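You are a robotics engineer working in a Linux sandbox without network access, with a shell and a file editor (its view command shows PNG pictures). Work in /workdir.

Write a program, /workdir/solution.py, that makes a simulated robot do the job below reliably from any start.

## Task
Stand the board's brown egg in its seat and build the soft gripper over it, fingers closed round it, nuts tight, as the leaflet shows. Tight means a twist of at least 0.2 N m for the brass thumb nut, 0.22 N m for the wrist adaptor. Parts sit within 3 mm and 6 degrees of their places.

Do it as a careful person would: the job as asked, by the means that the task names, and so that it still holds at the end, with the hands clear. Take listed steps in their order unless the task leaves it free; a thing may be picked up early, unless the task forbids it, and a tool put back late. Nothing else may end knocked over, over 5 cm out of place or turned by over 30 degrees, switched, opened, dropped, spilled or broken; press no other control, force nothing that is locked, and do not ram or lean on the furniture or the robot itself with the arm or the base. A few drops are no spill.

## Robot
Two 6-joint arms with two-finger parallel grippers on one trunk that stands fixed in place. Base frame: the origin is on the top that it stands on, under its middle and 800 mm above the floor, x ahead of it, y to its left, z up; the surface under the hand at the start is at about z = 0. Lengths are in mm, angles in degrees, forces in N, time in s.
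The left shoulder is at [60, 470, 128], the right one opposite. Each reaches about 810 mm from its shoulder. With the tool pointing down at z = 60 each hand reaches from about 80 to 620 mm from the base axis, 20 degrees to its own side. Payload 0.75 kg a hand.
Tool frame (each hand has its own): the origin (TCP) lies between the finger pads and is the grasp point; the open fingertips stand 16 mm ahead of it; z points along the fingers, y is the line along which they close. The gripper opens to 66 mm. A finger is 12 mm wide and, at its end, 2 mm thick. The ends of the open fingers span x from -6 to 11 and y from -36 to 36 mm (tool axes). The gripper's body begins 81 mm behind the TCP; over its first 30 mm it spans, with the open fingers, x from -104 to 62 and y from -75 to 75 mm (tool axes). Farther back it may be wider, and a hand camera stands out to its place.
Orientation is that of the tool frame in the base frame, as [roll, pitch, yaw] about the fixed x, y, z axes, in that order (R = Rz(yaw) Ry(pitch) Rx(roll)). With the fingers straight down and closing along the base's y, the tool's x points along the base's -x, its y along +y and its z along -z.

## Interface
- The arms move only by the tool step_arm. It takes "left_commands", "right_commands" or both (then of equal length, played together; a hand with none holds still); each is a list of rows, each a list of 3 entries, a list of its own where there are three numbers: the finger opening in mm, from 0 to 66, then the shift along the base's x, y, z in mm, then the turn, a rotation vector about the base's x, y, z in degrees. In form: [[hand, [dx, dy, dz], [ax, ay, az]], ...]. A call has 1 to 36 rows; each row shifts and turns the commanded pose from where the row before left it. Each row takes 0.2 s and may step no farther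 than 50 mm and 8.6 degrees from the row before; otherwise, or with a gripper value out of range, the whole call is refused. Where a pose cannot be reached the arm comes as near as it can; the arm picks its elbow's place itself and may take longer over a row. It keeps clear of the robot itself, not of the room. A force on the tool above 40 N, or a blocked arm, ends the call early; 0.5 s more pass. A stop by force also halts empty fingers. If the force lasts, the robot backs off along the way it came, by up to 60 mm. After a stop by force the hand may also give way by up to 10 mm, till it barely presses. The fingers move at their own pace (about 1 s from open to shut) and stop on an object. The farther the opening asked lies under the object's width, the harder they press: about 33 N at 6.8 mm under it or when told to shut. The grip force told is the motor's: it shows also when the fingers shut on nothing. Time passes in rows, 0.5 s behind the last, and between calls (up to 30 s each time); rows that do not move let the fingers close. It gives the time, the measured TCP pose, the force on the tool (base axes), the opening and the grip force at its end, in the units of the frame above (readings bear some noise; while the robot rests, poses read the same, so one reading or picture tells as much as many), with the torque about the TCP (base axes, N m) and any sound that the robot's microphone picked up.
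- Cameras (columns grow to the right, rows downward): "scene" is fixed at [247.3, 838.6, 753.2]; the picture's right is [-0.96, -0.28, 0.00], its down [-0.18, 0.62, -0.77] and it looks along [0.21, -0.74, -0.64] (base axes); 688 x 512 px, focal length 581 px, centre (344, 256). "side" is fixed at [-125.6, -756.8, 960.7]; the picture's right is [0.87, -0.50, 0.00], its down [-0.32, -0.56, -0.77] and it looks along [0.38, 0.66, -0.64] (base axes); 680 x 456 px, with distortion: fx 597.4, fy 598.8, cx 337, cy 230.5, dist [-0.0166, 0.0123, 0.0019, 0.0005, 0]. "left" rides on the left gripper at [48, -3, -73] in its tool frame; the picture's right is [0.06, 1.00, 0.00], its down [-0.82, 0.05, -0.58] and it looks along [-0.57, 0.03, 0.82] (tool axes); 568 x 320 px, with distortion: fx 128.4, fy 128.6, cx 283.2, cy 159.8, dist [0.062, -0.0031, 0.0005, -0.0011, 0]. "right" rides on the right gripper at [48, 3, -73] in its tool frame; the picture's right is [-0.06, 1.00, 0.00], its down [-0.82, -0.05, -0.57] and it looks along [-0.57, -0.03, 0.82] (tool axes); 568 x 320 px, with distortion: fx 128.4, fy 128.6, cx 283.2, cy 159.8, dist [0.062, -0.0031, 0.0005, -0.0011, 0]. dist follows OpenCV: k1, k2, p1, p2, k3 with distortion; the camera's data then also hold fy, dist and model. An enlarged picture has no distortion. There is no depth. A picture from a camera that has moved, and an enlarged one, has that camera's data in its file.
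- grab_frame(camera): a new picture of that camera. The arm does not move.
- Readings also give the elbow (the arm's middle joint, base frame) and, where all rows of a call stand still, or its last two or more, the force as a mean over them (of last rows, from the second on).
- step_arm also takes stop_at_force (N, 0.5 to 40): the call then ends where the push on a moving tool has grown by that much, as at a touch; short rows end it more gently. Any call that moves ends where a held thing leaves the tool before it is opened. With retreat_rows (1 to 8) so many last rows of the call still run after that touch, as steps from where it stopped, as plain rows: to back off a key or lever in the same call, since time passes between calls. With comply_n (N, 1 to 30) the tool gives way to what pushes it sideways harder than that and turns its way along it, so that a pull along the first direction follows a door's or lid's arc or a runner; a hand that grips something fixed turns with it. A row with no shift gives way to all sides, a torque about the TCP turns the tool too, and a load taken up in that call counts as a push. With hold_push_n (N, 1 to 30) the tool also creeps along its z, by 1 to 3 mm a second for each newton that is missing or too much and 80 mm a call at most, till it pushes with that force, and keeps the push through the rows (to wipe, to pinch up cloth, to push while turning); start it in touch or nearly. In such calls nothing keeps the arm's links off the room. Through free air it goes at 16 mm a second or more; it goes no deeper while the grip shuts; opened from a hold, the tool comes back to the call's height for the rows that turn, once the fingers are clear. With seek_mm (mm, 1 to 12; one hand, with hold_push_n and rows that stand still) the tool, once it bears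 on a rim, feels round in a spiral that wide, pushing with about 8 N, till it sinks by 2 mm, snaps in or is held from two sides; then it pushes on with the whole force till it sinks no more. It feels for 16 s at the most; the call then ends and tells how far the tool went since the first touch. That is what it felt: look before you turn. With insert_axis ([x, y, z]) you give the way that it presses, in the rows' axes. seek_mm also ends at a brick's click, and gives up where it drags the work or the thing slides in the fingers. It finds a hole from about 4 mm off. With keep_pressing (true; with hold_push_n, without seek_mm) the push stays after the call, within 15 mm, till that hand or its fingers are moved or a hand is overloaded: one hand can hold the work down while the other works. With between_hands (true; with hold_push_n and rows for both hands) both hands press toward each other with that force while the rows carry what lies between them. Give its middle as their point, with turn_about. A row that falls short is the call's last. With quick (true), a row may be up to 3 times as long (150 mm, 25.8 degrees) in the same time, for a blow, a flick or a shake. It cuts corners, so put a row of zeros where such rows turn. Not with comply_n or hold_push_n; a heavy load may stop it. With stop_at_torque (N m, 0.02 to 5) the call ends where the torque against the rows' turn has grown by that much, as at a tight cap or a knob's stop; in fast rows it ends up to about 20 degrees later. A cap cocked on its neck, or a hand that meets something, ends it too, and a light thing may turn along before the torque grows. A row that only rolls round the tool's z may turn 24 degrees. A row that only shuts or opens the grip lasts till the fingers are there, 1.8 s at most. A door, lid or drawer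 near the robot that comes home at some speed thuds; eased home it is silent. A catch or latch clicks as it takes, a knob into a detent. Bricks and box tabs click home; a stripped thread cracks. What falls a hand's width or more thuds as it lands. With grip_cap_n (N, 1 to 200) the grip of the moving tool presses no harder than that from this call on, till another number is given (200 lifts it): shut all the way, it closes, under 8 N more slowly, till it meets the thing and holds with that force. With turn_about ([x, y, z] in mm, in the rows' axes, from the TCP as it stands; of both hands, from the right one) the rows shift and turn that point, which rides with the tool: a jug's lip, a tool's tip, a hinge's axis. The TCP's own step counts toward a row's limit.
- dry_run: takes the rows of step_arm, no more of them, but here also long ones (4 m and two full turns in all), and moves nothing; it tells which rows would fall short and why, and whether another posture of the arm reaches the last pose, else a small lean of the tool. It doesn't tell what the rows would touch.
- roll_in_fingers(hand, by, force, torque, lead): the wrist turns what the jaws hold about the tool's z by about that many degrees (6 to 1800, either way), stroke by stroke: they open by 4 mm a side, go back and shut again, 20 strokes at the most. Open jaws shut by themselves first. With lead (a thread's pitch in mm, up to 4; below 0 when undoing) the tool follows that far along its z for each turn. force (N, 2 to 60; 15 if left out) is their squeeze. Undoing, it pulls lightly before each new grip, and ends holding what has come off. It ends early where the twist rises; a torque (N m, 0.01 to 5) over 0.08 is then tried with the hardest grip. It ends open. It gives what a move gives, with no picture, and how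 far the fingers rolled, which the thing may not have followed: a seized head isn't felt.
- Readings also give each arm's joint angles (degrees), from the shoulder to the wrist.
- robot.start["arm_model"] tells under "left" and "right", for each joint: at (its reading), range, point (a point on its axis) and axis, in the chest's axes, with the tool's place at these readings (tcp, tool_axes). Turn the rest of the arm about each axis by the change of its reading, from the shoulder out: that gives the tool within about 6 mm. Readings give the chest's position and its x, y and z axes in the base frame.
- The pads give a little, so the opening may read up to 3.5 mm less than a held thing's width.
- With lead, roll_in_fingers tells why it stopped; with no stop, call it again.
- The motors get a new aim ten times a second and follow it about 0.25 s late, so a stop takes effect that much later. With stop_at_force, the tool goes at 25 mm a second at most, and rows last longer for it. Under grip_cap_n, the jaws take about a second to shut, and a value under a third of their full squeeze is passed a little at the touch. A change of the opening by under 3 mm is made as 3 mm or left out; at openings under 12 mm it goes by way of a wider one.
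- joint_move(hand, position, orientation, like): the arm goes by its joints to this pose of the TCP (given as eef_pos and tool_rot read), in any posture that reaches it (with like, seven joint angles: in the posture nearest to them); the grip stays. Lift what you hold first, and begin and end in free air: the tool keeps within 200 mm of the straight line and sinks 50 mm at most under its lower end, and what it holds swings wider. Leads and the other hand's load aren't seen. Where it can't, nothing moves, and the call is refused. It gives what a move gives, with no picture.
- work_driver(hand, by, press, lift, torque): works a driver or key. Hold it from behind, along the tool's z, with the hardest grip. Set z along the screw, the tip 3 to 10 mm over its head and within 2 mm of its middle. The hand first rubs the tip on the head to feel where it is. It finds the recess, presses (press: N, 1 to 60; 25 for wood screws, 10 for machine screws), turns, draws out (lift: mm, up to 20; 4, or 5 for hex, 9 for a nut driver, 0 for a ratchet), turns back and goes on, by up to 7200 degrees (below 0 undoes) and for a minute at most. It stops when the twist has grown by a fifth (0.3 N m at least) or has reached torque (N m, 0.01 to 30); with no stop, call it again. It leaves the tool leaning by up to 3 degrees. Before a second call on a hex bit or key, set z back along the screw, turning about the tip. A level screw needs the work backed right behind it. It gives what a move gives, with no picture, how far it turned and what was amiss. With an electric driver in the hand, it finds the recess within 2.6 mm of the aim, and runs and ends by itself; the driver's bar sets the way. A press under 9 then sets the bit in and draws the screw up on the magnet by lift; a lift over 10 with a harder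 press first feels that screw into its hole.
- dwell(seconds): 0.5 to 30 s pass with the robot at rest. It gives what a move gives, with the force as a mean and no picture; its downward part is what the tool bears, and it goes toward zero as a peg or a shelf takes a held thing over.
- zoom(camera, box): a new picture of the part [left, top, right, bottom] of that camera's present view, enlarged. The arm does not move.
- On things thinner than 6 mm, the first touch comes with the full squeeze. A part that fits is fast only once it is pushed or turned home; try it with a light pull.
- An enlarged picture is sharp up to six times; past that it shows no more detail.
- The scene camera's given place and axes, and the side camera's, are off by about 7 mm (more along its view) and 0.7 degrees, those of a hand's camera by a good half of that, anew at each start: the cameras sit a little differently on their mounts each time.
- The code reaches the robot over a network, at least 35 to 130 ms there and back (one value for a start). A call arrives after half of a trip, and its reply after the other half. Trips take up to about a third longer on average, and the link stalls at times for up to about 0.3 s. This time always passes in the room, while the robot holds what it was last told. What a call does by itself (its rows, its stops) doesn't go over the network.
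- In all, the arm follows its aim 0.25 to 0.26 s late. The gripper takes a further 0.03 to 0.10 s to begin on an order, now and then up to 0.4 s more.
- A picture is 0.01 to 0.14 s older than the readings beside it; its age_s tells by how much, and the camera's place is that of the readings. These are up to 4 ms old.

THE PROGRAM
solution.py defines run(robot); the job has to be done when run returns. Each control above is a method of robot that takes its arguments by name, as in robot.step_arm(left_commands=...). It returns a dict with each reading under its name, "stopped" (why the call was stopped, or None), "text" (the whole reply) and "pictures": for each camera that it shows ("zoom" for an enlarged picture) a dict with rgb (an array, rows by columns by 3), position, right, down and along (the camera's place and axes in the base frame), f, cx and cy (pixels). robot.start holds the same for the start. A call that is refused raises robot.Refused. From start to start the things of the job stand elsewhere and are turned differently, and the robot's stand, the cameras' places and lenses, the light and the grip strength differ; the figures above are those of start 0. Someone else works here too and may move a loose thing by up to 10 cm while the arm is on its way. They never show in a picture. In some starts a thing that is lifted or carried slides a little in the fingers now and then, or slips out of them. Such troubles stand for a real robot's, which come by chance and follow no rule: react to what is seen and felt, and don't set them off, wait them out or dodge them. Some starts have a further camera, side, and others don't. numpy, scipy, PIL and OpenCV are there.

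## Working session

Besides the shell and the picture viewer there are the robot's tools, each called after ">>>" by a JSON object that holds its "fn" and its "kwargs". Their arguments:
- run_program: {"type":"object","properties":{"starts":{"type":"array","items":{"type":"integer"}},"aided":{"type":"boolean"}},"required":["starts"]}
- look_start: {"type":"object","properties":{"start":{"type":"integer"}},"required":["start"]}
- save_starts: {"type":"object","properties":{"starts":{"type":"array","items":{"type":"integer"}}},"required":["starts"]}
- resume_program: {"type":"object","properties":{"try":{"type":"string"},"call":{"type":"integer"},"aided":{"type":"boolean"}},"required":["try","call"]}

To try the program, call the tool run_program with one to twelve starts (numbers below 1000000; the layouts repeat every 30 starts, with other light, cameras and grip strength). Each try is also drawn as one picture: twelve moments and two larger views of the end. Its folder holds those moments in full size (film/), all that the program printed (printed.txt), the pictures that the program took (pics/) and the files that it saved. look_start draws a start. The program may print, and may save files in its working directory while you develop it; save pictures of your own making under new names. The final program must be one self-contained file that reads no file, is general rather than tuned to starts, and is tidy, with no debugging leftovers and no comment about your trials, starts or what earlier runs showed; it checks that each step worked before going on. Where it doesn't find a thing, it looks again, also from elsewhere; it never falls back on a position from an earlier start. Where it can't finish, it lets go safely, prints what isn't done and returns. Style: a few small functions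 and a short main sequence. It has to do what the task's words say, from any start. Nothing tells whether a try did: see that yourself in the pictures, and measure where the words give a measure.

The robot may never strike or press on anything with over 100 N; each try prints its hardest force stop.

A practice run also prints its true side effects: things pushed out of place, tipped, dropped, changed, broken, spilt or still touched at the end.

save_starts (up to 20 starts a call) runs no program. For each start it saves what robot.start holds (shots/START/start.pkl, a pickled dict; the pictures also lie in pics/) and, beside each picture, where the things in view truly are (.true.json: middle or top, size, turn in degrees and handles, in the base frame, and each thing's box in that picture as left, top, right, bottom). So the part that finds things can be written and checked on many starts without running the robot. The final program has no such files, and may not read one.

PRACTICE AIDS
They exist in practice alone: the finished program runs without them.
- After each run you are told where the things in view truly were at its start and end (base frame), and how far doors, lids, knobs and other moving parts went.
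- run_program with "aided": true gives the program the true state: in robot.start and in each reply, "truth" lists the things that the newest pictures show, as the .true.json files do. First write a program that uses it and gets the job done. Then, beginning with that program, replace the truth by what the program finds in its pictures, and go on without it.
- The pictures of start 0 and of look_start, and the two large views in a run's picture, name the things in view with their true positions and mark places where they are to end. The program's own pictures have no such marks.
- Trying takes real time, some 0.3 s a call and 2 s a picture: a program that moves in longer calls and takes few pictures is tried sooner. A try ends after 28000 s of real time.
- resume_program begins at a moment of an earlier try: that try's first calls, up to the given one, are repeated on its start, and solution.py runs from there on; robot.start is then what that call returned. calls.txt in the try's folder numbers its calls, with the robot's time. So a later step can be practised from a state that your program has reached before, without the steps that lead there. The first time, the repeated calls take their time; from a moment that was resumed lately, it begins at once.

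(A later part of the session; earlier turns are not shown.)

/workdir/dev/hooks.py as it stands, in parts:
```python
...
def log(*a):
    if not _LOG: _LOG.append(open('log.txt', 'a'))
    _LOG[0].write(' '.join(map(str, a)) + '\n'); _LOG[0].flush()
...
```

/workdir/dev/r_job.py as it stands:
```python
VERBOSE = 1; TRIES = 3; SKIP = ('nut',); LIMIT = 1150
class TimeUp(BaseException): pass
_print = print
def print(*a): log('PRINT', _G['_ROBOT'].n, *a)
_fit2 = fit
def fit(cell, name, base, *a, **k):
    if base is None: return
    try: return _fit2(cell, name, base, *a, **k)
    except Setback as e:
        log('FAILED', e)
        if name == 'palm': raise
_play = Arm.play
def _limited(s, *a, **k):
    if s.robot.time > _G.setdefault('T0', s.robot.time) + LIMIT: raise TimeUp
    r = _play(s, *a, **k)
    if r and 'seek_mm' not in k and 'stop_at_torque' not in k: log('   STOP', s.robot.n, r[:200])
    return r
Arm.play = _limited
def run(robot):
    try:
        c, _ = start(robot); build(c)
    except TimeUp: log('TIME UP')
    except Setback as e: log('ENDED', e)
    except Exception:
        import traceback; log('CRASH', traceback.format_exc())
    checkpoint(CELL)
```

>>> {"fn": "run_program", "kwargs": {"starts": [0,1,2,8,13,6]}}

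```text
start 0: the program ran to its end; ended at 1150 s after 1057 calls; force stops 0; side effects: none; picture: runs/041_start0/film.png
truly, at the start (base frame, mm): egg seat middle [219.0, 205.0, 18.0], turned 95.0 degrees; test egg middle [342.0, 362.0, 51.0], turned 94.0 degrees; gripper palm middle [490.0, 352.0, 52.0], turned -42.0 degrees; bellows finger middle [457.0, -44.0, 109.0], turned 0.0 degrees; seal ring middle [518.0, -156.0, 21.0], turned 102.0 degrees; bellows finger middle [457.0, -100.0, 109.0], turned 0.0 degrees; seal ring middle [413.0, -22.0, 28.0], turned 82.0 degrees; bellows finger middle [457.0, -156.0, 109.0], turned 0.0 degrees; seal ring middle [282.0, 184.0, 28.0], turned -9.0 degrees; air manifold middle [280.0, -65.0, 29.0], turned -90.0 degrees; brass thumb nut middle [347.0, 276.0, 30.0], turned -73.0 degrees; brass thumb nut middle [295.0, 284.0, 30.0], turned -174.0 degrees; brass thumb nut middle [263.0, 66.0, 30.0], turned -74.0 degrees; wrist adaptor middle [302.0, -194.0, 45.0], turned -32.0 degrees; inlet coupling middle [195.0, 256.0, 7.0], turned 111.0 degrees; trial stand middle [376.0, 100.0, 110.0], turned -90.0 degrees
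truly, at the end (base frame, mm): egg seat middle [219.0, 205.0, 18.0], turned 95.0 degrees; test egg middle [282.0, 100.0, 42.0], turned 130.0 degrees; gripper palm middle [361.0, 109.0, 203.0], turned 36.0 degrees; bellows finger middle [384.0, 133.0, 146.0], turned 66.0 degrees; seal ring middle [532.0, -157.0, 21.0], turned 92.0 degrees; bellows finger middle [399.0, 55.0, 146.0], turned -70.0 degrees; seal ring middle [429.0, -25.0, 28.0], turned 84.0 degrees; bellows finger middle [482.0, -157.0, 95.0], turned 2.0 degrees; seal ring middle [290.0, 176.0, 28.0], turned -7.0 degrees; air manifold middle [368.0, 327.0, 29.0], turned -109.0 degrees; brass thumb nut middle [352.0, 270.0, 30.0], turned -71.0 degrees; brass thumb nut middle [300.0, 276.0, 30.0], turned -172.0 degrees; brass thumb nut middle [273.0, 51.0, 30.0], turned -76.0 degrees; wrist adaptor middle [308.0, -181.0, 44.0], turned -135.0 degrees; inlet coupling middle [195.0, 256.0, 7.0], turned 111.0 degrees; brown mushroom middle [450.0, -355.0, 24.0], turned -90.0 degrees
truly, parts that move: left soft finger lower link turns from 0 (shut) to 40 (open) degrees: -0.1 at the start, -0.1 to -0.1 on the way, -0.1 at the end; left soft finger tip turns from 0 (shut) to 40 (open) degrees: -0 at the start, -0 to -0 on the way, -0 at the end; left soft finger upper link turns from 0 (shut) to 40 (open) degrees: -0.1 at the start, -0.1 to -0.1 on the way, -0.1 at the end; right soft finger tip turns from 0 (shut) to 40 (open) degrees: -0 at the start, -0 to -0 on the way, -0 at the end; air pump switch slides from 0 (shut) to 16 (open) mm: 0 at the start, 0 to 0 on the way, 0 at the end

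start 1: the program ran to its end; ended at 1150 s after 1152 calls; force stops 0; side effects: none; picture: runs/041_start1/film.png
truly, at the start (base frame, mm): egg seat middle [217.0, 31.0, 18.0], turned 91.0 degrees; test egg middle [73.0, 232.0, 20.0], turned -135.0 degrees; gripper palm middle [501.0, 202.0, 52.0], turned 166.0 degrees; bellows finger middle [456.0, -144.0, 109.0], turned 0.0 degrees; seal ring middle [340.0, 204.0, 28.0], turned 77.0 degrees; bellows finger middle [456.0, -200.0, 109.0], turned 0.0 degrees; seal ring middle [397.0, -149.0, 28.0], turned -166.0 degrees; bellows finger middle [456.0, -256.0, 109.0], turned 0.0 degrees; seal ring middle [502.0, -144.0, 28.0], turned 51.0 degrees; air manifold middle [376.0, -286.0, 29.0], turned 49.0 degrees; brass thumb nut middle [347.0, 260.0, 30.0], turned -90.0 degrees; brass thumb nut middle [478.0, 90.0, 30.0], turned -5.0 degrees; brass thumb nut middle [269.0, 113.0, 30.0], turned 53.0 degrees; wrist adaptor middle [253.0, -336.0, 21.0], turned 0.0 degrees; inlet coupling middle [332.0, 101.0, 30.0], turned 3.0 degrees; trial stand middle [376.0, 0.0, 110.0], turned -90.0 degrees
truly, at the end (base frame, mm): egg seat middle [350.0, -6.0, 49.0], turned 98.0 degrees; test egg middle [169.0, -13.0, 20.0], turned 28.0 degrees; gripper palm middle [343.0, 6.0, 203.0], turned 36.0 degrees; bellows finger middle [372.0, -35.0, 146.0], turned -55.0 degrees; seal ring middle [310.0, -9.0, 203.0], turned -31.0 degrees; bellows finger middle [366.0, 29.0, 146.0], turned 66.0 degrees; seal ring middle [384.0, -145.0, 28.0], turned -167.0 degrees; bellows finger middle [314.0, -9.0, 146.0], turned -174.0 degrees; seal ring middle [489.0, -142.0, 28.0], turned 50.0 degrees; air manifold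 middle [355.0, 4.0, 213.0], turned 156.0 degrees; brass thumb nut middle [340.0, 264.0, 30.0], turned -91.0 degrees; brass thumb nut middle [468.0, 92.0, 30.0], turned -5.0 degrees; brass thumb nut middle [260.0, 118.0, 30.0], turned 52.0 degrees; wrist adaptor middle [350.0, -5.0, 244.0], turned -150.0 degrees; inlet coupling middle [323.0, 105.0, 30.0], turned -2.0 degrees; trial stand middle [366.0, -4.0, 110.0], turned -84.0 degrees
truly, parts that move: egg box lid turns from 0 (shut) to 150 (open) degrees: -0 at the start, -0 to -0 on the way, -0 at the end

start 2: the program ran to its end; ended at 976 s after 960 calls; force stops 1, the hardest at 40 N; side effects: none; picture: runs/041_start2/film.png
truly, at the start (base frame, mm): egg seat middle [343.0, 213.0, 37.0], turned 69.0 degrees; test egg middle [280.0, 208.0, 53.0], turned -90.0 degrees; gripper palm middle [483.0, 190.0, 52.0], turned 140.0 degrees; bellows finger middle [457.0, -194.0, 109.0], turned 0.0 degrees; seal ring middle [514.0, -186.0, 23.0], turned -37.0 degrees; bellows finger middle [457.0, -250.0, 109.0], turned 0.0 degrees; seal ring middle [397.0, -331.0, 28.0], turned -132.0 degrees; bellows finger middle [457.0, -306.0, 109.0], turned 0.0 degrees; seal ring middle [349.0, -184.0, 28.0], turned 4.0 degrees; air manifold middle [259.0, -206.0, 29.0], turned -90.0 degrees; brass thumb nut middle [275.0, -21.0, 30.0], turned 77.0 degrees; brass thumb nut middle [343.0, 150.0, 30.0], turned -90.0 degrees; brass thumb nut middle [267.0, 72.0, 30.0], turned 37.0 degrees; wrist adaptor middle [315.0, -340.0, 45.0], turned 14.0 degrees; inlet coupling middle [349.0, 56.0, 30.0], turned 166.0 degrees; trial stand middle [376.0, -50.0, 110.0], turned -90.0 degrees
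truly, at the end (base frame, mm): egg seat middle [339.0, 218.0, 37.0], turned 70.0 degrees; test egg middle [480.0, 61.0, 43.0], turned -173.0 degrees; gripper palm middle [359.0, -65.0, 203.0], turned 151.0 degrees; bellows finger middle [406.0, 70.0, 35.0], turned -140.0 degrees; seal ring middle [518.0, -185.0, 21.0], turned -88.0 degrees; bellows finger middle [383.0, -85.0, 146.0], turned -59.0 degrees; seal ring middle [410.0, -324.0, 28.0], turned -143.0 degrees; bellows finger middle [390.0, -298.0, 37.0], turned -173.0 degrees; seal ring middle [356.0, -179.0, 28.0], turned 6.0 degrees; air manifold middle [369.0, -45.0, 212.0], turned 151.0 degrees; brass thumb nut middle [278.0, -18.0, 30.0], turned 78.0 degrees; brass thumb nut middle [341.0, 155.0, 30.0], turned -88.0 degrees; brass thumb nut middle [267.0, 75.0, 30.0], turned 39.0 degrees; wrist adaptor middle [365.0, -53.0, 247.0], turned -45.0 degrees; inlet coupling middle [341.0, 67.0, 30.0], turned 166.0 degrees; large foam sheet middle [446.0, 1.0, 7.0], turned -90.0 degrees
truly, parts that move: egg box lid turns from 0 (shut) to 150 (open) degrees: -0 at the start, -0 to -0 on the way, -0 at the end

start 8: the program ran to its end; ended at 497 s after 476 calls; force stops 0; side effects: trial finger1 is still touched; picture: runs/041_start8/film.png
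truly, at the start (base frame, mm): egg seat middle [439.0, 91.0, 37.0], turned -111.0 degrees; test egg middle [282.0, 318.0, 51.0], turned -35.0 degrees; gripper palm middle [398.0, 250.0, 52.0], turned -90.0 degrees; bellows finger middle [407.0, -94.0, 109.0], turned 0.0 degrees; seal ring middle [464.0, -138.0, 19.0], turned 145.0 degrees; bellows finger middle [407.0, -150.0, 109.0], turned 0.0 degrees; seal ring middle [423.0, 20.0, 28.0], turned -77.0 degrees; bellows finger middle [407.0, -206.0, 109.0], turned 0.0 degrees; seal ring middle [366.0, -151.0, 28.0], turned 17.0 degrees; air manifold middle [230.0, -115.0, 29.0], turned -90.0 degrees; brass thumb nut middle [391.0, 365.0, 27.0], turned 4.0 degrees; brass thumb nut middle [200.0, -24.0, 30.0], turned 14.0 degrees; brass thumb nut middle [451.0, -40.0, 30.0], turned 6.0 degrees; wrist adaptor middle [314.0, -139.0, 45.0], turned 178.0 degrees; inlet coupling middle [129.0, 162.0, 7.0], turned -60.0 degrees; trial stand middle [326.0, 50.0, 110.0], turned -90.0 degrees
truly, at the end (base frame, mm): egg seat middle [320.0, 40.0, 49.0], turned -114.0 degrees; test egg middle [320.0, 39.0, 83.0], turned 145.0 degrees; gripper palm middle [312.0, 29.0, 203.0], turned 142.0 degrees; bellows finger middle [407.0, -97.0, 109.0], turned 0.0 degrees; seal ring middle [464.0, -139.0, 19.0], turned 145.0 degrees; bellows finger middle [364.0, 94.0, 160.0], turned 76.0 degrees; seal ring middle [423.0, 17.0, 28.0], turned -76.0 degrees; bellows finger middle [284.0, 44.0, 146.0], turned 172.0 degrees; seal ring middle [366.0, -154.0, 28.0], turned 17.0 degrees; air manifold middle [230.0, -119.0, 29.0], turned -90.0 degrees; brass thumb nut middle [390.0, 363.0, 27.0], turned 4.0 degrees; brass thumb nut middle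 [200.0, -28.0, 30.0], turned 14.0 degrees; brass thumb nut middle [451.0, -43.0, 30.0], turned 6.0 degrees; wrist adaptor middle [314.0, -142.0, 45.0], turned 178.0 degrees; inlet coupling middle [129.0, 162.0, 7.0], turned -60.0 degrees; trial stand middle [336.0, 38.0, 110.0], turned -98.0 degrees
truly, parts that move: left soft finger tip turns from 0 (shut) to 40 (open) degrees: -0 at the start, -0 to -0 on the way, -0 at the end

start 13: the program ran to its end; ended at 896 s after 760 calls; force stops 0; side effects: none; picture: runs/041_start13/film.png
truly, at the start (base frame, mm): egg seat middle [254.0, 108.0, 37.0], turned -78.0 degrees; test egg middle [204.0, 427.0, 20.0], turned -49.0 degrees; gripper palm middle [496.0, 506.0, 52.0], turned -103.0 degrees; bellows finger middle [457.0, 106.0, 109.0], turned 0.0 degrees; seal ring middle [192.0, 325.0, 5.0], turned 79.0 degrees; bellows finger middle [457.0, 50.0, 109.0], turned 0.0 degrees; seal ring middle [305.0, 117.0, 28.0], turned -177.0 degrees; bellows finger middle [457.0, -6.0, 109.0], turned 0.0 degrees; seal ring middle [490.0, -64.0, 11.0], turned 114.0 degrees; air manifold middle [397.0, -7.0, 29.0], turned 94.0 degrees; brass thumb nut middle [306.0, 448.0, 30.0], turned 107.0 degrees; brass thumb nut middle [339.0, 384.0, 30.0], turned 124.0 degrees; brass thumb nut middle [273.0, 247.0, 30.0], turned 83.0 degrees; wrist adaptor middle [215.0, -29.0, 21.0], turned 86.0 degrees; inlet coupling middle [366.0, 561.0, 21.0], turned 75.0 degrees; trial stand middle [376.0, 250.0, 110.0], turned -90.0 degrees
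truly, at the end (base frame, mm): egg seat middle [407.0, 259.0, 49.0], turned -168.0 degrees; test egg middle [407.0, 259.0, 83.0], turned -74.0 degrees; gripper palm middle [420.0, 260.0, 203.0], turned -89.0 degrees; bellows finger middle [364.0, 259.0, 146.0], turned -179.0 degrees; seal ring middle [192.0, 325.0, 5.0], turned 79.0 degrees; bellows finger middle [262.0, 268.0, 29.0], turned -73.0 degrees; seal ring middle [336.0, 127.0, 28.0], turned -177.0 degrees; bellows finger middle [487.0, 3.0, 109.0], turned 0.0 degrees; seal ring middle [488.0, -64.0, 10.0], turned 139.0 degrees; air manifold middle [382.0, 272.0, 202.0], turned 15.0 degrees; brass thumb nut middle [339.0, 458.0, 30.0], turned 106.0 degrees; brass thumb nut middle [372.0, 394.0, 30.0], turned 123.0 degrees; brass thumb nut middle [305.0, 257.0, 30.0], turned 82.0 degrees; wrist adaptor middle [234.0, 210.0, 21.0], turned 91.0 degrees; inlet coupling middle [372.0, 568.0, 21.0], turned 85.0 degrees; trial stand middle [423.0, 260.0, 110.0], turned -89.0 degrees
truly, parts that move: left soft finger tip turns from 0 (shut) to 40 (open) degrees: -0 at the start, -0 to -0 on the way, -0 at the end; air pump switch slides from 0 (shut) to 16 (open) mm: 0 at the start, 0 to 0 on the way, 0 at the end; right soft finger tip turns from 0 (shut) to 40 (open) degrees: -0 at the start, -0 to -0 on the way, -0 at the end

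start 6: the program ran to its end; ended at 1124 s after 909 calls; force stops 0; side effects: none; picture: runs/041_start6/film.png
truly, at the start (base frame, mm): egg seat middle [253.0, 105.0, 37.0], turned -151.0 degrees; test egg middle [299.0, 216.0, 51.0], turned -108.0 degrees; gripper palm middle [468.0, 254.0, 52.0], turned 93.0 degrees; bellows finger middle [457.0, -94.0, 109.0], turned 0.0 degrees; seal ring middle [502.0, -163.0, 28.0], turned -45.0 degrees; bellows finger middle [457.0, -150.0, 109.0], turned 0.0 degrees; seal ring middle [327.0, -61.0, 28.0], turned -150.0 degrees; bellows finger middle [457.0, -206.0, 109.0], turned 0.0 degrees; seal ring middle [519.0, 28.0, 21.0], turned -90.0 degrees; air manifold middle [227.0, -86.0, 21.0], turned -116.0 degrees; brass thumb nut middle [359.0, 182.0, 30.0], turned -44.0 degrees; brass thumb nut middle [355.0, 263.0, 30.0], turned -68.0 degrees; brass thumb nut middle [391.0, -85.0, 30.0], turned -168.0 degrees; wrist adaptor middle [353.0, -234.0, 45.0], turned -75.0 degrees; inlet coupling middle [424.0, 360.0, 26.0], turned 60.0 degrees; trial stand middle [376.0, 50.0, 110.0], turned -90.0 degrees
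truly, at the end (base frame, mm): egg seat middle [382.0, 51.0, 49.0], turned 121.0 degrees; test egg middle [380.0, 51.0, 83.0], turned 101.0 degrees; gripper palm middle [375.0, 62.0, 203.0], turned 33.0 degrees; bellows finger middle [486.0, -88.0, 109.0], turned 4.0 degrees; seal ring middle [535.0, -155.0, 28.0], turned -42.0 degrees; bellows finger middle [489.0, -144.0, 109.0], turned 3.0 degrees; seal ring middle [354.0, -63.0, 28.0], turned -147.0 degrees; bellows finger middle [460.0, -122.0, 35.0], turned 5.0 degrees; seal ring middle [533.0, 30.0, 21.0], turned -87.0 degrees; air manifold middle [268.0, -140.0, 27.0], turned 142.0 degrees; brass thumb nut middle [373.0, 182.0, 30.0], turned -41.0 degrees; brass thumb nut middle [365.0, 262.0, 30.0], turned -65.0 degrees; brass thumb nut middle [420.0, -83.0, 30.0], turned -165.0 degrees; wrist adaptor middle [209.0, -23.0, 21.0], turned 51.0 degrees; inlet coupling middle [413.0, 367.0, 21.0], turned 132.0 degrees; large foam sheet middle [450.0, 98.0, 7.0], turned -90.0 degrees
truly, parts that move: left soft finger tip turns from 0 (shut) to 40 (open) degrees: -0 at the start, -0 to -0 on the way, -0 at the end
```

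```bash
cd /workdir; cat > dev/sum.sh <<'E'
for d in /workdir/runs/$1*; do echo "== $(basename $d)"; grep -E "^(FIT|PRINT|FAILED|ENDED|TIME|CRASH|   STOP)" $d/log.txt | sed 's/Once more: //; s/^FIT //; s/^PRINT/!/' | cut -c1-110 | tr '\n' ';'; echo; grep CHECKPOINT $d/log.txt | tail -1; done
E
sh dev/sum.sh 041
```

```text
== 041_start0
seat 1;! 42 the seat is not where it was seen.;! 99 the seat is not where it was seen.;! 145 no camera gets near enough.;FAILED the seat is not fitted;egg 1;! 242 the egg does not sit right.;! 247 no hand gets at the egg.;! 247 no hand gets at the egg.;FAILED the egg is not fitted;palm 1;finger 1;! 318 the finger lies wrongly in the fingers.;! 349 the finger is not where it was.;! 361 no hand gets at the finger.;FAILED the finger is not fitted;finger 2;! 387 the finger has slipped.;! 563 the finger does not sit right.;! 569 the finger is not where it was seen.;FAILED the finger is not fitted;finger 3;! 642 the finger does not sit right.;! 648 the finger is not where it was seen.;! 652 the finger is not where it was.;FAILED the finger is not fitted;manifold 1;! 833 the manifold does not go home.;! 868 the manifold is not where it was.;! 874 the manifold is not where it was seen.;FAILED the manifold is not fitted;adaptor 1;! 1041 the adaptor does not go home.;TIME UP;
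CHECKPOINT 1057 t 1150 wall 1953 cpu 181 {'step_arm': [720, 1476, 1138], 'grab_frame': [140, 102, 0], 'zoom': [197, 134, 0]}
== 041_start1
seat 1;egg 1;   STOP 126 stopped in row 1 (left hand): the held thing left the tool; the commanded pose is now the measured;! 126 the left hand met something.;! 217 the egg does not sit right.;! 222 the egg is not where it was seen.;FAILED the egg is not fitted;palm 1;finger 1;finger 2;! 440 the finger does not sit right.;! 446 the finger is not where it was seen.;! 470 the finger has slipped.;FAILED the finger is not fitted;finger 3;! 675 the finger does not go into its slot.;! 834 the finger does not sit right.;! 840 the finger is not where it was seen.;FAILED the finger is not fitted;ring 1;manifold 1;adaptor 1;! 999 the adaptor is not where it was seen.;TIME UP;
CHECKPOINT 1152 t 1150 wall 2040 cpu 151 {'step_arm': [809, 1579, 1138], 'grab_frame': [112, 78, 0], 'zoom': [231, 175, 0]}
== 041_start13
seat 1;egg 1;palm 1;finger 1;! 388 the finger does not sit right.;! 394 the finger is not where it was seen.;! 481 the finger does not sit right.;FAILED the finger is not fitted;finger 2;! 487 the finger is not where it was seen.;! 490 the finger is not where it was.;! 499 the finger is not where it was.;FAILED the finger is not fitted;finger 3;! 509 the finger is not where it was.;! 515 the finger is not where it was seen.;! 532 the finger is not where it was seen.;FAILED the finger is not fitted;manifold 1;! 538 the manifold is not where it was seen.;! 670 the manifold does not sit right.;! 675 the manifold is not where it was seen.;FAILED the manifold is not fitted;adaptor 1;! 737 the adaptor is not where it was.;! 743 the adaptor is not where it was seen.;! 760 the adaptor is not where it was seen.;FAILED the adaptor is not fitted;
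CHECKPOINT 760 t 895 wall 1472 cpu 209 {'step_arm': [470, 971, 884], 'grab_frame': [119, 92, 0], 'zoom': [171, 143, 0]}
== 041_start2
seat 1;! 47 the seat is not where it was.;! 56 the seat is not where it was.;! 65 the seat is not where it was.;FAILED the seat is not fitted;egg 1;! 92 the egg lies wrongly in the fingers.;! 167 the egg does not sit right.;! 200 the egg lies wrongly in the fingers.;FAILED the egg is not fitted;palm 1;finger 1;! 302 the finger has slipped.;! 334 the finger is not where it was.;! 340 the finger is not where it was seen.;FAILED the finger is not fitted;finger 2;! 371 the finger has slipped.;! 517 the finger does not sit right.;! 523 the finger is not where it was seen.;FAILED the finger is not fitted;finger 3;ring 1;! 732 the fingers missed the ring.;   STOP 749 stopped in row 1 (right hand): the force on the tool passed its limit at 40 N (the readings are fr;! 749 the right hand met something.;! 760 the fingers missed the ring.;FAILED the ring is not fitted;manifold 1;adaptor 1;! 930 the adaptor is not where it was.;! 942 the adaptor is not where it was seen.;! 960 the adaptor is not where it was seen.;FAILED the adaptor is not fitted;
CHECKPOINT 960 t 975 wall 1474 cpu 187 {'step_arm': [630, 1009, 963], 'grab_frame': [126, 82, 0], 'zoom': [204, 144, 0]}
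== 041_start6
seat 1;egg 1;palm 1;finger 1;! 237 the finger lies wrongly in the fingers.;! 269 the finger is not where it was.;! 275 the finger is not where it was seen.;FAILED the finger is not fitted;finger 2;! 279 the finger is not where it was.;! 289 the finger is not where it was.;! 297 the finger is not where it was.;FAILED the finger is not fitted;finger 3;! 312 the finger is not where it was.;! 321 the finger is not where it was.;! 327 no hand gets at the finger.;FAILED the finger is not fitted;manifold 1;! 453 the manifold does not go home.;! 618 the manifold does not go home.;! 759 the manifold does not go home.;FAILED the manifold is not fitted;adaptor 1;! 882 the adaptor is not where it was.;! 888 the adaptor is not where it was seen.;! 909 the adaptor is not where it was seen.;FAILED the adaptor is not fitted;
CHECKPOINT 909 t 1123 wall 2046 cpu 168 {'step_arm': [647, 1632, 1111], 'grab_frame': [118, 91, 0], 'zoom': [144, 98, 0]}
== 041_start8
seat 1;egg 1;! 180 the egg lies wrongly in the fingers.;palm 1;finger 1;finger 2;! 476 the finger has slipped.;! 476 the right arm has no free way.;! 476 the right arm has no free way.;FAILED the finger is not fitted;finger 3;! 476 the right arm has no free way.;! 476 the right arm has no free way.;! 476 the right arm has no free way.;FAILED the finger is not fitted;ring 1;! 476 the right arm has no free way.;! 476 the right arm has no free way.;! 476 the right arm has no free way.;FAILED the ring is not fitted;manifold 1;! 476 the right arm has no free way.;! 476 the right arm has no free way.;! 476 the right arm has no free way.;FAILED the manifold is not fitted;adaptor 1;! 476 the right arm has no free way.;! 476 the right arm has no free way.;! 476 the right arm has no free way.;FAILED the adaptor is not fitted;
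CHECKPOINT 476 t 497 wall 905 cpu 101 {'step_arm': [339, 659, 485], 'grab_frame': [48, 34, 0], 'zoom': [89, 66, 0]}
```

```bash
cd /workdir; ls; wc -l src/*.py dev/hooks.py dev/r_job.py; ls runs | tail -20
```

```text
build.py
dev
lay.py
pics
runs
sheet.py
shots
solution.py
src
src_0
start0
   134 src/a_geometry.py
   236 src/b_shapes.py
   258 src/c_vision.py
    76 src/d_belief.py
   242 src/e_arm.py
    82 src/f_space.py
   235 src/g_cell.py
   138 src/h_parts.py
   386 src/i_handling.py
   123 src/j_job.py
   198 dev/hooks.py
    26 dev/r_job.py
  2134 total
034_start16
035_start16
036_start16
037_start16
037_start3
037_start46
038_start16
039_start1
040_start0
040_start1
040_start13
040_start2
040_start6
040_start8
041_start0
041_start1
041_start13
041_start2
041_start6
041_start8
```

```bash
cd /workdir; cat src/a_geometry.py src/b_shapes.py
```

```text
"""Builds the soft gripper on its trial stand, round the board's egg.

Every thing is a small model of edges and convex solids. The models are fitted to the edges in the camera
pictures, and one Kalman filter keeps the places of the things together with the errors of arms and cameras.
Lengths are in mm, angles in degrees, and poses are 4 x 4 matrices, often stacked.
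"""
from collections import namedtuple
from functools import lru_cache
from itertools import islice

import cv2
import numpy as np
from scipy.sparse.csgraph import dijkstra
from scipy.spatial import ConvexHull
from scipy.spatial.transform import Rotation

cv2.setNumThreads(1)
X, Y, Z = np.eye(3)
norm = np.linalg.norm


class Setback(Exception):
    """A step did not work out. It may be tried again."""


# ---------------------------------------------------------------------------------------------- geometry

def unit(v):
    return v / np.maximum(norm(v, axis=-1, keepdims=True), 1e-12)


def angle(a, b):
    return np.degrees(np.arccos(np.clip((unit(a) * unit(b)).sum(-1), -1, 1)))


def frame(axes, at):
    T = np.zeros(np.broadcast_shapes(np.shape(axes)[:-2], np.shape(at)[:-1]) + (4, 4))
    T[..., :3, :3], T[..., :3, 3], T[..., 3, 3] = axes, at, 1
    return T


def pose(turn=(0, 0, 0), at=(0, 0, 0)):
    """The pose with this rotation vector and this origin."""
    axes = Rotation.from_rotvec(np.reshape(turn, (-1, 3)), degrees=True).as_matrix()
    return frame(axes.reshape(np.shape(turn) + (3,)), at)


def about(axis, degrees):
    return pose(np.multiply.outer(degrees, axis))


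def along(axis, distance):
    return frame(np.eye(3), np.multiply.outer(distance, axis))


def inv(T):
    axes = T[..., :3, :3].swapaxes(-1, -2)
    return frame(axes, -(axes @ T[..., :3, 3:])[..., 0])


def move(T, points):
    if np.ndim(points) == 1:
        return T[..., :3, :3] @ points + T[..., :3, 3]
    return points @ T[..., :3, :3].swapaxes(-1, -2) + T[..., None, :3, 3]


def twist(T):
    """Origin and rotation vector of a pose, as six numbers."""
    turn = Rotation.from_matrix(T[..., :3, :3].reshape(-1, 3, 3)).as_rotvec(degrees=True)
    return np.concatenate([T[..., :3, 3], turn.reshape(T.shape[:-2] + (3,))], -1)


def untwist(six):
    return pose(six[..., 3:], six[..., :3])


def adjoint(T):
    """Carries a small twist from the frame T to the frame that T is given in."""
    axes = T[:3, :3]
    return np.block([[axes, np.radians(np.cross(T[:3, 3], axes.T).T)], [np.zeros((3, 3)), axes]])


def swing(a, b):
    """The smallest turn that takes direction a to direction b."""
    return pose(unit(np.cross(a, b) + 1e-9 * X) * np.expand_dims(angle(a, b), -1))


def pivot(point, T):
    """The motion T, carried out about a point."""
    return pose(at=point) @ T @ pose(at=-np.asarray(point))


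def spread(*sigmas):
    return np.diag(np.square(np.hstack(sigmas)).astype(float))


def combine(a, b):
    """All products of two stacks of poses."""
    return (a.reshape(-1, 1, 4, 4) @ b.reshape(1, -1, 4, 4)).reshape(-1, 4, 4)


def directions(count):
    """Up, down, and directions spread evenly between."""
    k = np.arange(count)
    return move(about(Z, 137.5 * k) @ about(Y, np.degrees(np.arccos(1 - 2 * k / (count - 1)))), Z)


def arc(radius, first=0, last=330, at=(0, 0), step=30):
    a = np.radians(np.linspace(first, last, int(np.ceil(abs(last - first) / step)) + 1))
    return np.c_[np.cos(a), np.sin(a)] * radius + at


def turned(outline, degrees):
    return np.asarray(outline, float) @ about(Z, degrees)[:2, :2].T


def thrice(outline):
    return np.vstack([turned(outline, a) for a in (0, 120, 240)])


def rect(x0, x1, y0, y1):
    return np.array([[x0, y0], [x1, y0], [x1, y1], [x0, y1]], float)


def grid(area, step, z=0):
    """Points all over a rect."""
    xs, ys = (np.arange(a, b, step) for a, b in zip(area[0], area[2]))
    return np.stack(np.meshgrid(xs, ys, z, indexing='ij'), -1).reshape(-1, 3)


def within(area, points):
    return ((points[..., :2] > area[0]) & (points[..., :2] < area[2])).all(-1)


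# ------------------------------------------------------------------------------------------------ shapes

class Shape:
    """Edges to look for, and convex solids that hide things and must not be hit."""

    def __init__(self, step=1.0):
        self.step = step
        self.edges = np.zeros((0, 10))  # point, tangent, outward, length
        self.rounds = np.zeros((0, 7))  # axis x and y, radius, z, normal r and z, length
        self.corners, self.faces, self.tints = [], [], []

    def line(self, a, b, outward):
        a, b = np.array([a, b], float)
        count = max(1, round(norm(b - a) / self.step))
        points = a + (np.arange(count)[:, None] + .5) / count * (b - a)
        rest = np.r_[unit(b - a), unit(np.array(outward, float)), norm(b - a) / count]
        self.edges = np.vstack([self.edges, np.c_[points, np.tile(rest, (count, 1))]])
        return self

    def circle(self, radius, z, outward, at=(0, 0)):
        count = max(16, round(2 * np.pi * radius / self.step))
        ray = move(about(Z, np.arange(count) * 360 / count), X)
        self.edges = np.vstack([self.edges, np.c_[
            ray * radius + (*at, z), np.cross(Z, ray), unit(outward[0] * ray + outward[1] * Z),
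            np.full(count, 2 * np.pi * radius / count)]])
        return self

    def hole(self, radius, z, side, at=(0, 0)):
        return self.circle(radius, z, (0, side), at)

    def solid(self, points, tint=None):
        hull = ConvexHull(points)
        self.corners.append(hull.points[hull.vertices])
        self.faces.append(hull.equations[np.unique(hull.equations.round(3) + 0., True, axis=0)[1]])
        self.tints.append(tint)
        return self

    def block(self, outline, z0, z1, tint=None):
        return self.solid([(*p, z) for p in outline for z in (z0, z1)], tint)

    def rim(self, outline, z0, z1):
        """The edges of a plate whose outline runs anticlockwise."""
        points = outline[norm(outline - np.roll(outline, 1, 0), axis=1) > 1e-3]
        after = np.roll(points, -1, 0)
        normals = turned(unit(after - points), -90)
        for p, q, n, before in zip(points, after, normals, np.roll(normals, 1, 0)):
            self.line((*p, z0), (*q, z0), (*n, -1)).line((*p, z1), (*q, z1), (*n, 1))
            if n @ before < .8:
                self.line((*p, z0), (*p, z1), (*(n + before), 0))
        return self

    def plate(self, outline, z0, z1, tint=None):
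        return self.rim(outline, z0, z1).block(outline, z0, z1, tint)

    def lathe(self, profile, tint=None, at=(0, 0), rims=(-1,)):
        """A convex body of revolution. The profile lists radius and height from the bottom up."""
        profile = np.array(profile, float)
        for a, b in zip(profile, profile[1:]):
            count = max(1, round(norm(b - a) / self.step))
            points = a + (np.arange(count)[:, None] + .5) / count * (b - a)
            rest = np.r_[turned(unit(b - a), -90), norm(b - a) / count]
            self.rounds = np.vstack([self.rounds, np.c_[np.tile(at, (count, 1)), points,
                                                        np.tile(rest, (count, 1))]])
        for i in rims:
            self.circle(*profile[i], (1, -1 if i == 0 else 1), at)
        kept = profile[np.unique(np.linspace(0, len(profile) - 1, 7).round().astype(int))]
        return self.solid([(*p, z) for radius, z in kept for p in arc(radius, at=at)], tint)

    def rod(self, radius, z0, z1, tint=None, at=(0, 0), rims=(0, -1)):
        return self.lathe([(radius, z0), (radius, z1)], tint, at, rims)

    def pin(self, radius, z0, z1, tint=None, at=(0, 0), taper=(1, 1)):
        return self.lathe([(radius, z0), (radius, z1 - taper[1]), (radius - taper[0], z1)], tint, at)

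    def done(self, middle=None):
        most = max(map(len, self.faces))
        self.planes = np.array([np.resize(f, (most, 4)) for f in self.faces], np.float32)
        middles = [(c.min(0) + c.max(0)) / 2 for c in self.corners]
        self.balls = np.array([(*m, norm(c - m, axis=1).max()) for m, c in zip(middles, self.corners)])
        self.points = np.vstack(self.corners)
        self.middle = Z * ((self.points[:, 2].min() + self.points[:, 2].max()) / 2 if middle is None else middle)
        self.radius = norm(self.points - self.middle, axis=1).max()
        return self

    def hides(self, points, eye):
        """Which of the points the solids hide from the eye."""
        rays, middles = eye - points, self.balls[:, :3]
        t = np.clip((middles @ rays.T - (points * rays).sum(1)) / (rays * rays).sum(1), 0, 1)
        miss = points + t[..., None] * rays - middles[:, None]
        solid, i = np.nonzero((miss * miss).sum(2) < self.balls[:, 3:] ** 2)
        planes = self.planes[solid]
        a = np.einsum('nkj,nj->nk', planes[..., :3], points[i].astype(np.float32)) + planes[..., 3]
        b = (self.planes[..., :3] @ eye + self.planes[..., 3])[solid]
        t = a / np.where(abs(a - b) < 1e-9, -1e-9, a - b)
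        hit = np.where(a > b, t, 0).max(1, initial=0) < np.where(a > b, 1, t).min(1, initial=1)
        return np.bincount(i[hit], minlength=len(points)) > 0

    def outline(self, eye):
        """Points on the edges and contours that the eye sees, with outward normals and seen lengths."""
        points, tangents, outward = np.split(self.edges[:, :9], 3, 1)
        across = np.cross(tangents, unit(points - eye))
        across *= np.where((across * outward).sum(1) < 0, -1, 1)[:, None]
        found = [(points, unit(across), self.edges[:, 9] * norm(across, axis=1), outward)]
        x, y, radius, z, nr, nz, length = self.rounds.T
        cos = (nr * radius + nz * (z - eye[2])) / np.maximum(nr * np.hypot(eye[0] - x, eye[1] - y), 1e-9)
        seen = abs(cos) < .995
        for side in (1, -1):
            a = np.arctan2(eye[1] - y, eye[0] - x) + side * np.arccos(np.clip(cos, -1, 1))
            c, s = np.cos(a), np.sin(a)
            points, normals = np.c_[x + radius * c, y + radius * s, z], np.c_[nr * c, nr * s, nz]
            lengths = length * norm(np.cross(np.c_[-nz * c, -nz * s, nr], unit(points - eye)), axis=1)
            found.append((points[seen], normals[seen], lengths[seen], normals[seen]))
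        points, normals, lengths, outward = map(np.concatenate, zip(*found))
        seen = ~self.hides(points + .25 * outward, eye)
        return points[seen], normals[seen], lengths[seen]


class Squashed(Shape):
    """A soft shape, pressed to a share of its width across a direction."""

    def __init__(self, shape, across, share):
        vars(self).update(vars(shape))
        self.press = np.eye(3) - (1 - share) * np.outer(across, across)

    def outline(self, eye):
        undo = np.linalg.inv(self.press)
        points, normals, lengths = super().outline(undo @ eye)
        return points @ self.press, unit(normals @ undo), lengths


class Ovoid(Shape):
    """One smooth body of revolution, whose contour is traced evenly from any side."""

    def outline(self, eye):
        normals = move(swing(Z, eye - self.middle) @ about(Z, np.arange(0, 360, 2.5)), X)
        for _ in range(3):
            radius, z = (np.interp(normals[:, 2], self.rounds[:, 5], self.rounds[:, k]) for k in (2, 3))
            points = np.c_[radius[:, None] * unit(normals[:, :2]), z]
            normals = unit(np.cross(np.cross(eye - points, normals), eye - points))
        return points, normals, norm(points - np.roll(points, 1, 0), axis=1)


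POSTS = thrice([(70, 0)])
RACK_SLOTS = [(100, y) for y in (-256, -200, -144)]
SPARE_EGG = (-61, 358)
BOARD_EDGE, FOAM_EDGE, EGG_REST = rect(-115, 144.5, -300, 300), rect(-122, 298, -307, 404), (-80.3, 258)


def add_board(shape):
    """The board with its rack, egg rest and mat. The origin lies on the board, under the middle of the stand."""
    shape.plate(BOARD_EDGE, -8, 0).plate(FOAM_EDGE, -23, -8).plate(rect(120, 126, -285, -115), 0, 122, 'metal')
    shape.circle(23, 14, (1, 1), EGG_REST).hole(19, 14, 1, EGG_REST)
    for a in range(0, 360, 60):
        shape.block(np.r_[arc(23, a, a + 60), arc(21, a, a + 60, step=60)] + EGG_REST, 0, 14, 'metal')
    ends = [-285] + [y + side for _, y in RACK_SLOTS for side in (-11.25, 11.25)] + [-115]
    for a, b in zip(ends[::2], ends[1::2]):
        shape.plate(rect(74, 120, a, b), 116, 122, 'metal')
    return shape


def add_stand(shape):
    foot = np.vstack([arc(18, 0, 345, post, 15) for post in POSTS] + [arc(56, 0, 345, step=15)])
    shape.plate(foot[ConvexHull(foot).vertices], 0, 12, 'metal').pin(4.8, 12, 22, 'metal')
    for post in POSTS:
        shape.rod(8, 12, 152, 'metal', post).pin(4, 152, 174, 'metal', post)
    return shape


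def egg_shape():
    a = np.linspace(.01, np.pi - .01, 120)
    up = -np.cos(a)
    profile = np.c_[21.5 * np.sin(a) * (1 - .09 * up - .02 * up * up), 28.5 * (1 + up)]
    return Ovoid(9).lathe(profile, 'shell', rims=()).done()


def palm_shape():
    shape, tine = Shape(1.5), np.array([(32, -16), (56, -16), (56, -10.5), (52, -6.5), (28.8, -6.5)])
    fork = turned(np.vstack([tine, tine[::-1] * (1, -1)]), 60)
    shape.rim(thrice(np.vstack([arc(12, -90, 90, (70, 0), 20), arc(35.8, 19.6, 33.4), fork,
                                arc(35.8, 86.6, 100.4)])), 0, 8).block(arc(28.8), 0, 8, 'white')
    for a, post in zip((0, 120, 240), POSTS):
        shape.block(turned([*arc(12, -90, 90, (70, 0), 45), (0, 12), (0, -12)], a), 0, 8, 'white')
        shape.hole(4.6, 8, 1, post)
        for side in (1, -1):
            shape.block(turned(np.r_[tine[1:4], [(15, -6.5), (15, -16)]] * (1, side), a + 60), 0, 8, 'white')
    return shape.rod(9, 8, 32, 'white').pin(4, 32, 58).done(6)


def manifold_shape():
    shape = Shape(1.5).block(arc(22), 0, 12, 'white').hole(4.8, 12, 1)
    shape.rim(thrice(np.vstack([arc(11, -90, 90, (40, 0), 20), arc(22, 30, 90, step=15)])), 0, 12)
    for a in (0, 120, 240):
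        shape.block(turned([*arc(11, -90, 90, (40, 0), 45), (0, 11), (0, -11)], a), 0, 12, 'white')
        shape.hole(5.1, 12, 1, turned((40, 0), a))
    return shape.done()


def finger_shape():
    """The head, barb and flange of a bellows finger. The bellows hang below and curl toward -x."""
    shape = Shape().plate(rect(-10.7, 10.7, -13.5, 13.5), 0, 16, 'white').pin(4, 16, 35, 'brass', taper=(1.5, 3))
    shape.plate(rect(-10.3, 10.3, -9.7, 9.7), -17, -9.5, 'white').block(rect(-10, 10, -6, 6), -9.5, 0)
    spine = [(0, -17), (0, -40), (-2, -63), (-6, -86), (-12, -107)]
    for ends in zip(spine, spine[1:]):
        shape.solid([(x + dx, y, z) for x, z in ends for dx in (-9, 10) for y in (-10, 10)], 'white')
    return shape.done(8)


@lru_cache(64)
def jaws_shape(opening):
    """The two fingers of a hand in the tool frame, with the parts of the hand that its camera sees."""
    shape = Shape()
    for side in (1, -1):
        def place(*points):
            return (np.array(points, float) + (0, opening / 2, 0)) * (1, side, 1)
        near, far, heel, back, root = place((9.03, -.1, 15.25), (-.81, -.1, 15.25), (9.03, 1.6, 15.25),
                                            (21.01, 27.74, -44), (-26.32, 7.11, -55))
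        shape.line(near, far, (0, -side, 1)).line(near, heel, (1, 0, 1))
        shape.line(heel, back, (1, side, .5)).line(far, root, (-1, -side, 0))
        shape.solid([near, far, heel, far + heel - near, back, root, *place((22, 5.5, -44), (-26, 23, -55))],
                    'black')
        shape.solid(place(*[(x, y, z) for x, z in arc(10.8, 0, 345, (17.83, -51.81), 15) for y in (6, 45)]))
        shape.solid(place(*[(x, y, z) for x in (-26, 20) for y in (7, 45) for z in (-50, -80)]))
    return shape.block(rect(-60, 25, -90, 90), -90, -70).done()


BOARD, STAND = add_board(Shape(3)).done(), add_stand(Shape(2)).done()
STATION = add_stand(add_board(Shape(4))).done()
EGG, PALM, MANIFOLD, FINGER = egg_shape(), palm_shape(), manifold_shape(), finger_shape()
SEAT = Shape().rod(17.9, 0, 27.9, 'black').hole(16.5, 27.9, 1).hole(5.2, 0, -1).done()
NUT = Shape(.7).rod(7.95, .2, 5.3, 'brass').rod(12.7, 5.3, 14.8, 'brass').hole(4.45, 14.8, 1).hole(4.45, .2, -1).done()
RING = Shape(.5).rod(8, .3, 9.7, 'blue').hole(4.35, 9.7, 1).hole(4.35, .3, -1).done()
ADAPTOR = Shape().rod(21, .3, 17.5, 'metal').rod(20.2, 17.5, 29.8, 'metal', rims=(-1,)).rod(6.85, 29.8, 32.7, 'brass')
ADAPTOR = ADAPTOR.pin(3.45, 32.7, 44.7, 'brass', taper=(1, 2)).hole(4.4, .3, -1).done(16)
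COUPLING = Shape(.6).rod(7.4, .3, 13.7, 'metal').rod(7.9, 13.7, 25.6, 'blue').hole(4.65, .3, -1).done(18)
```

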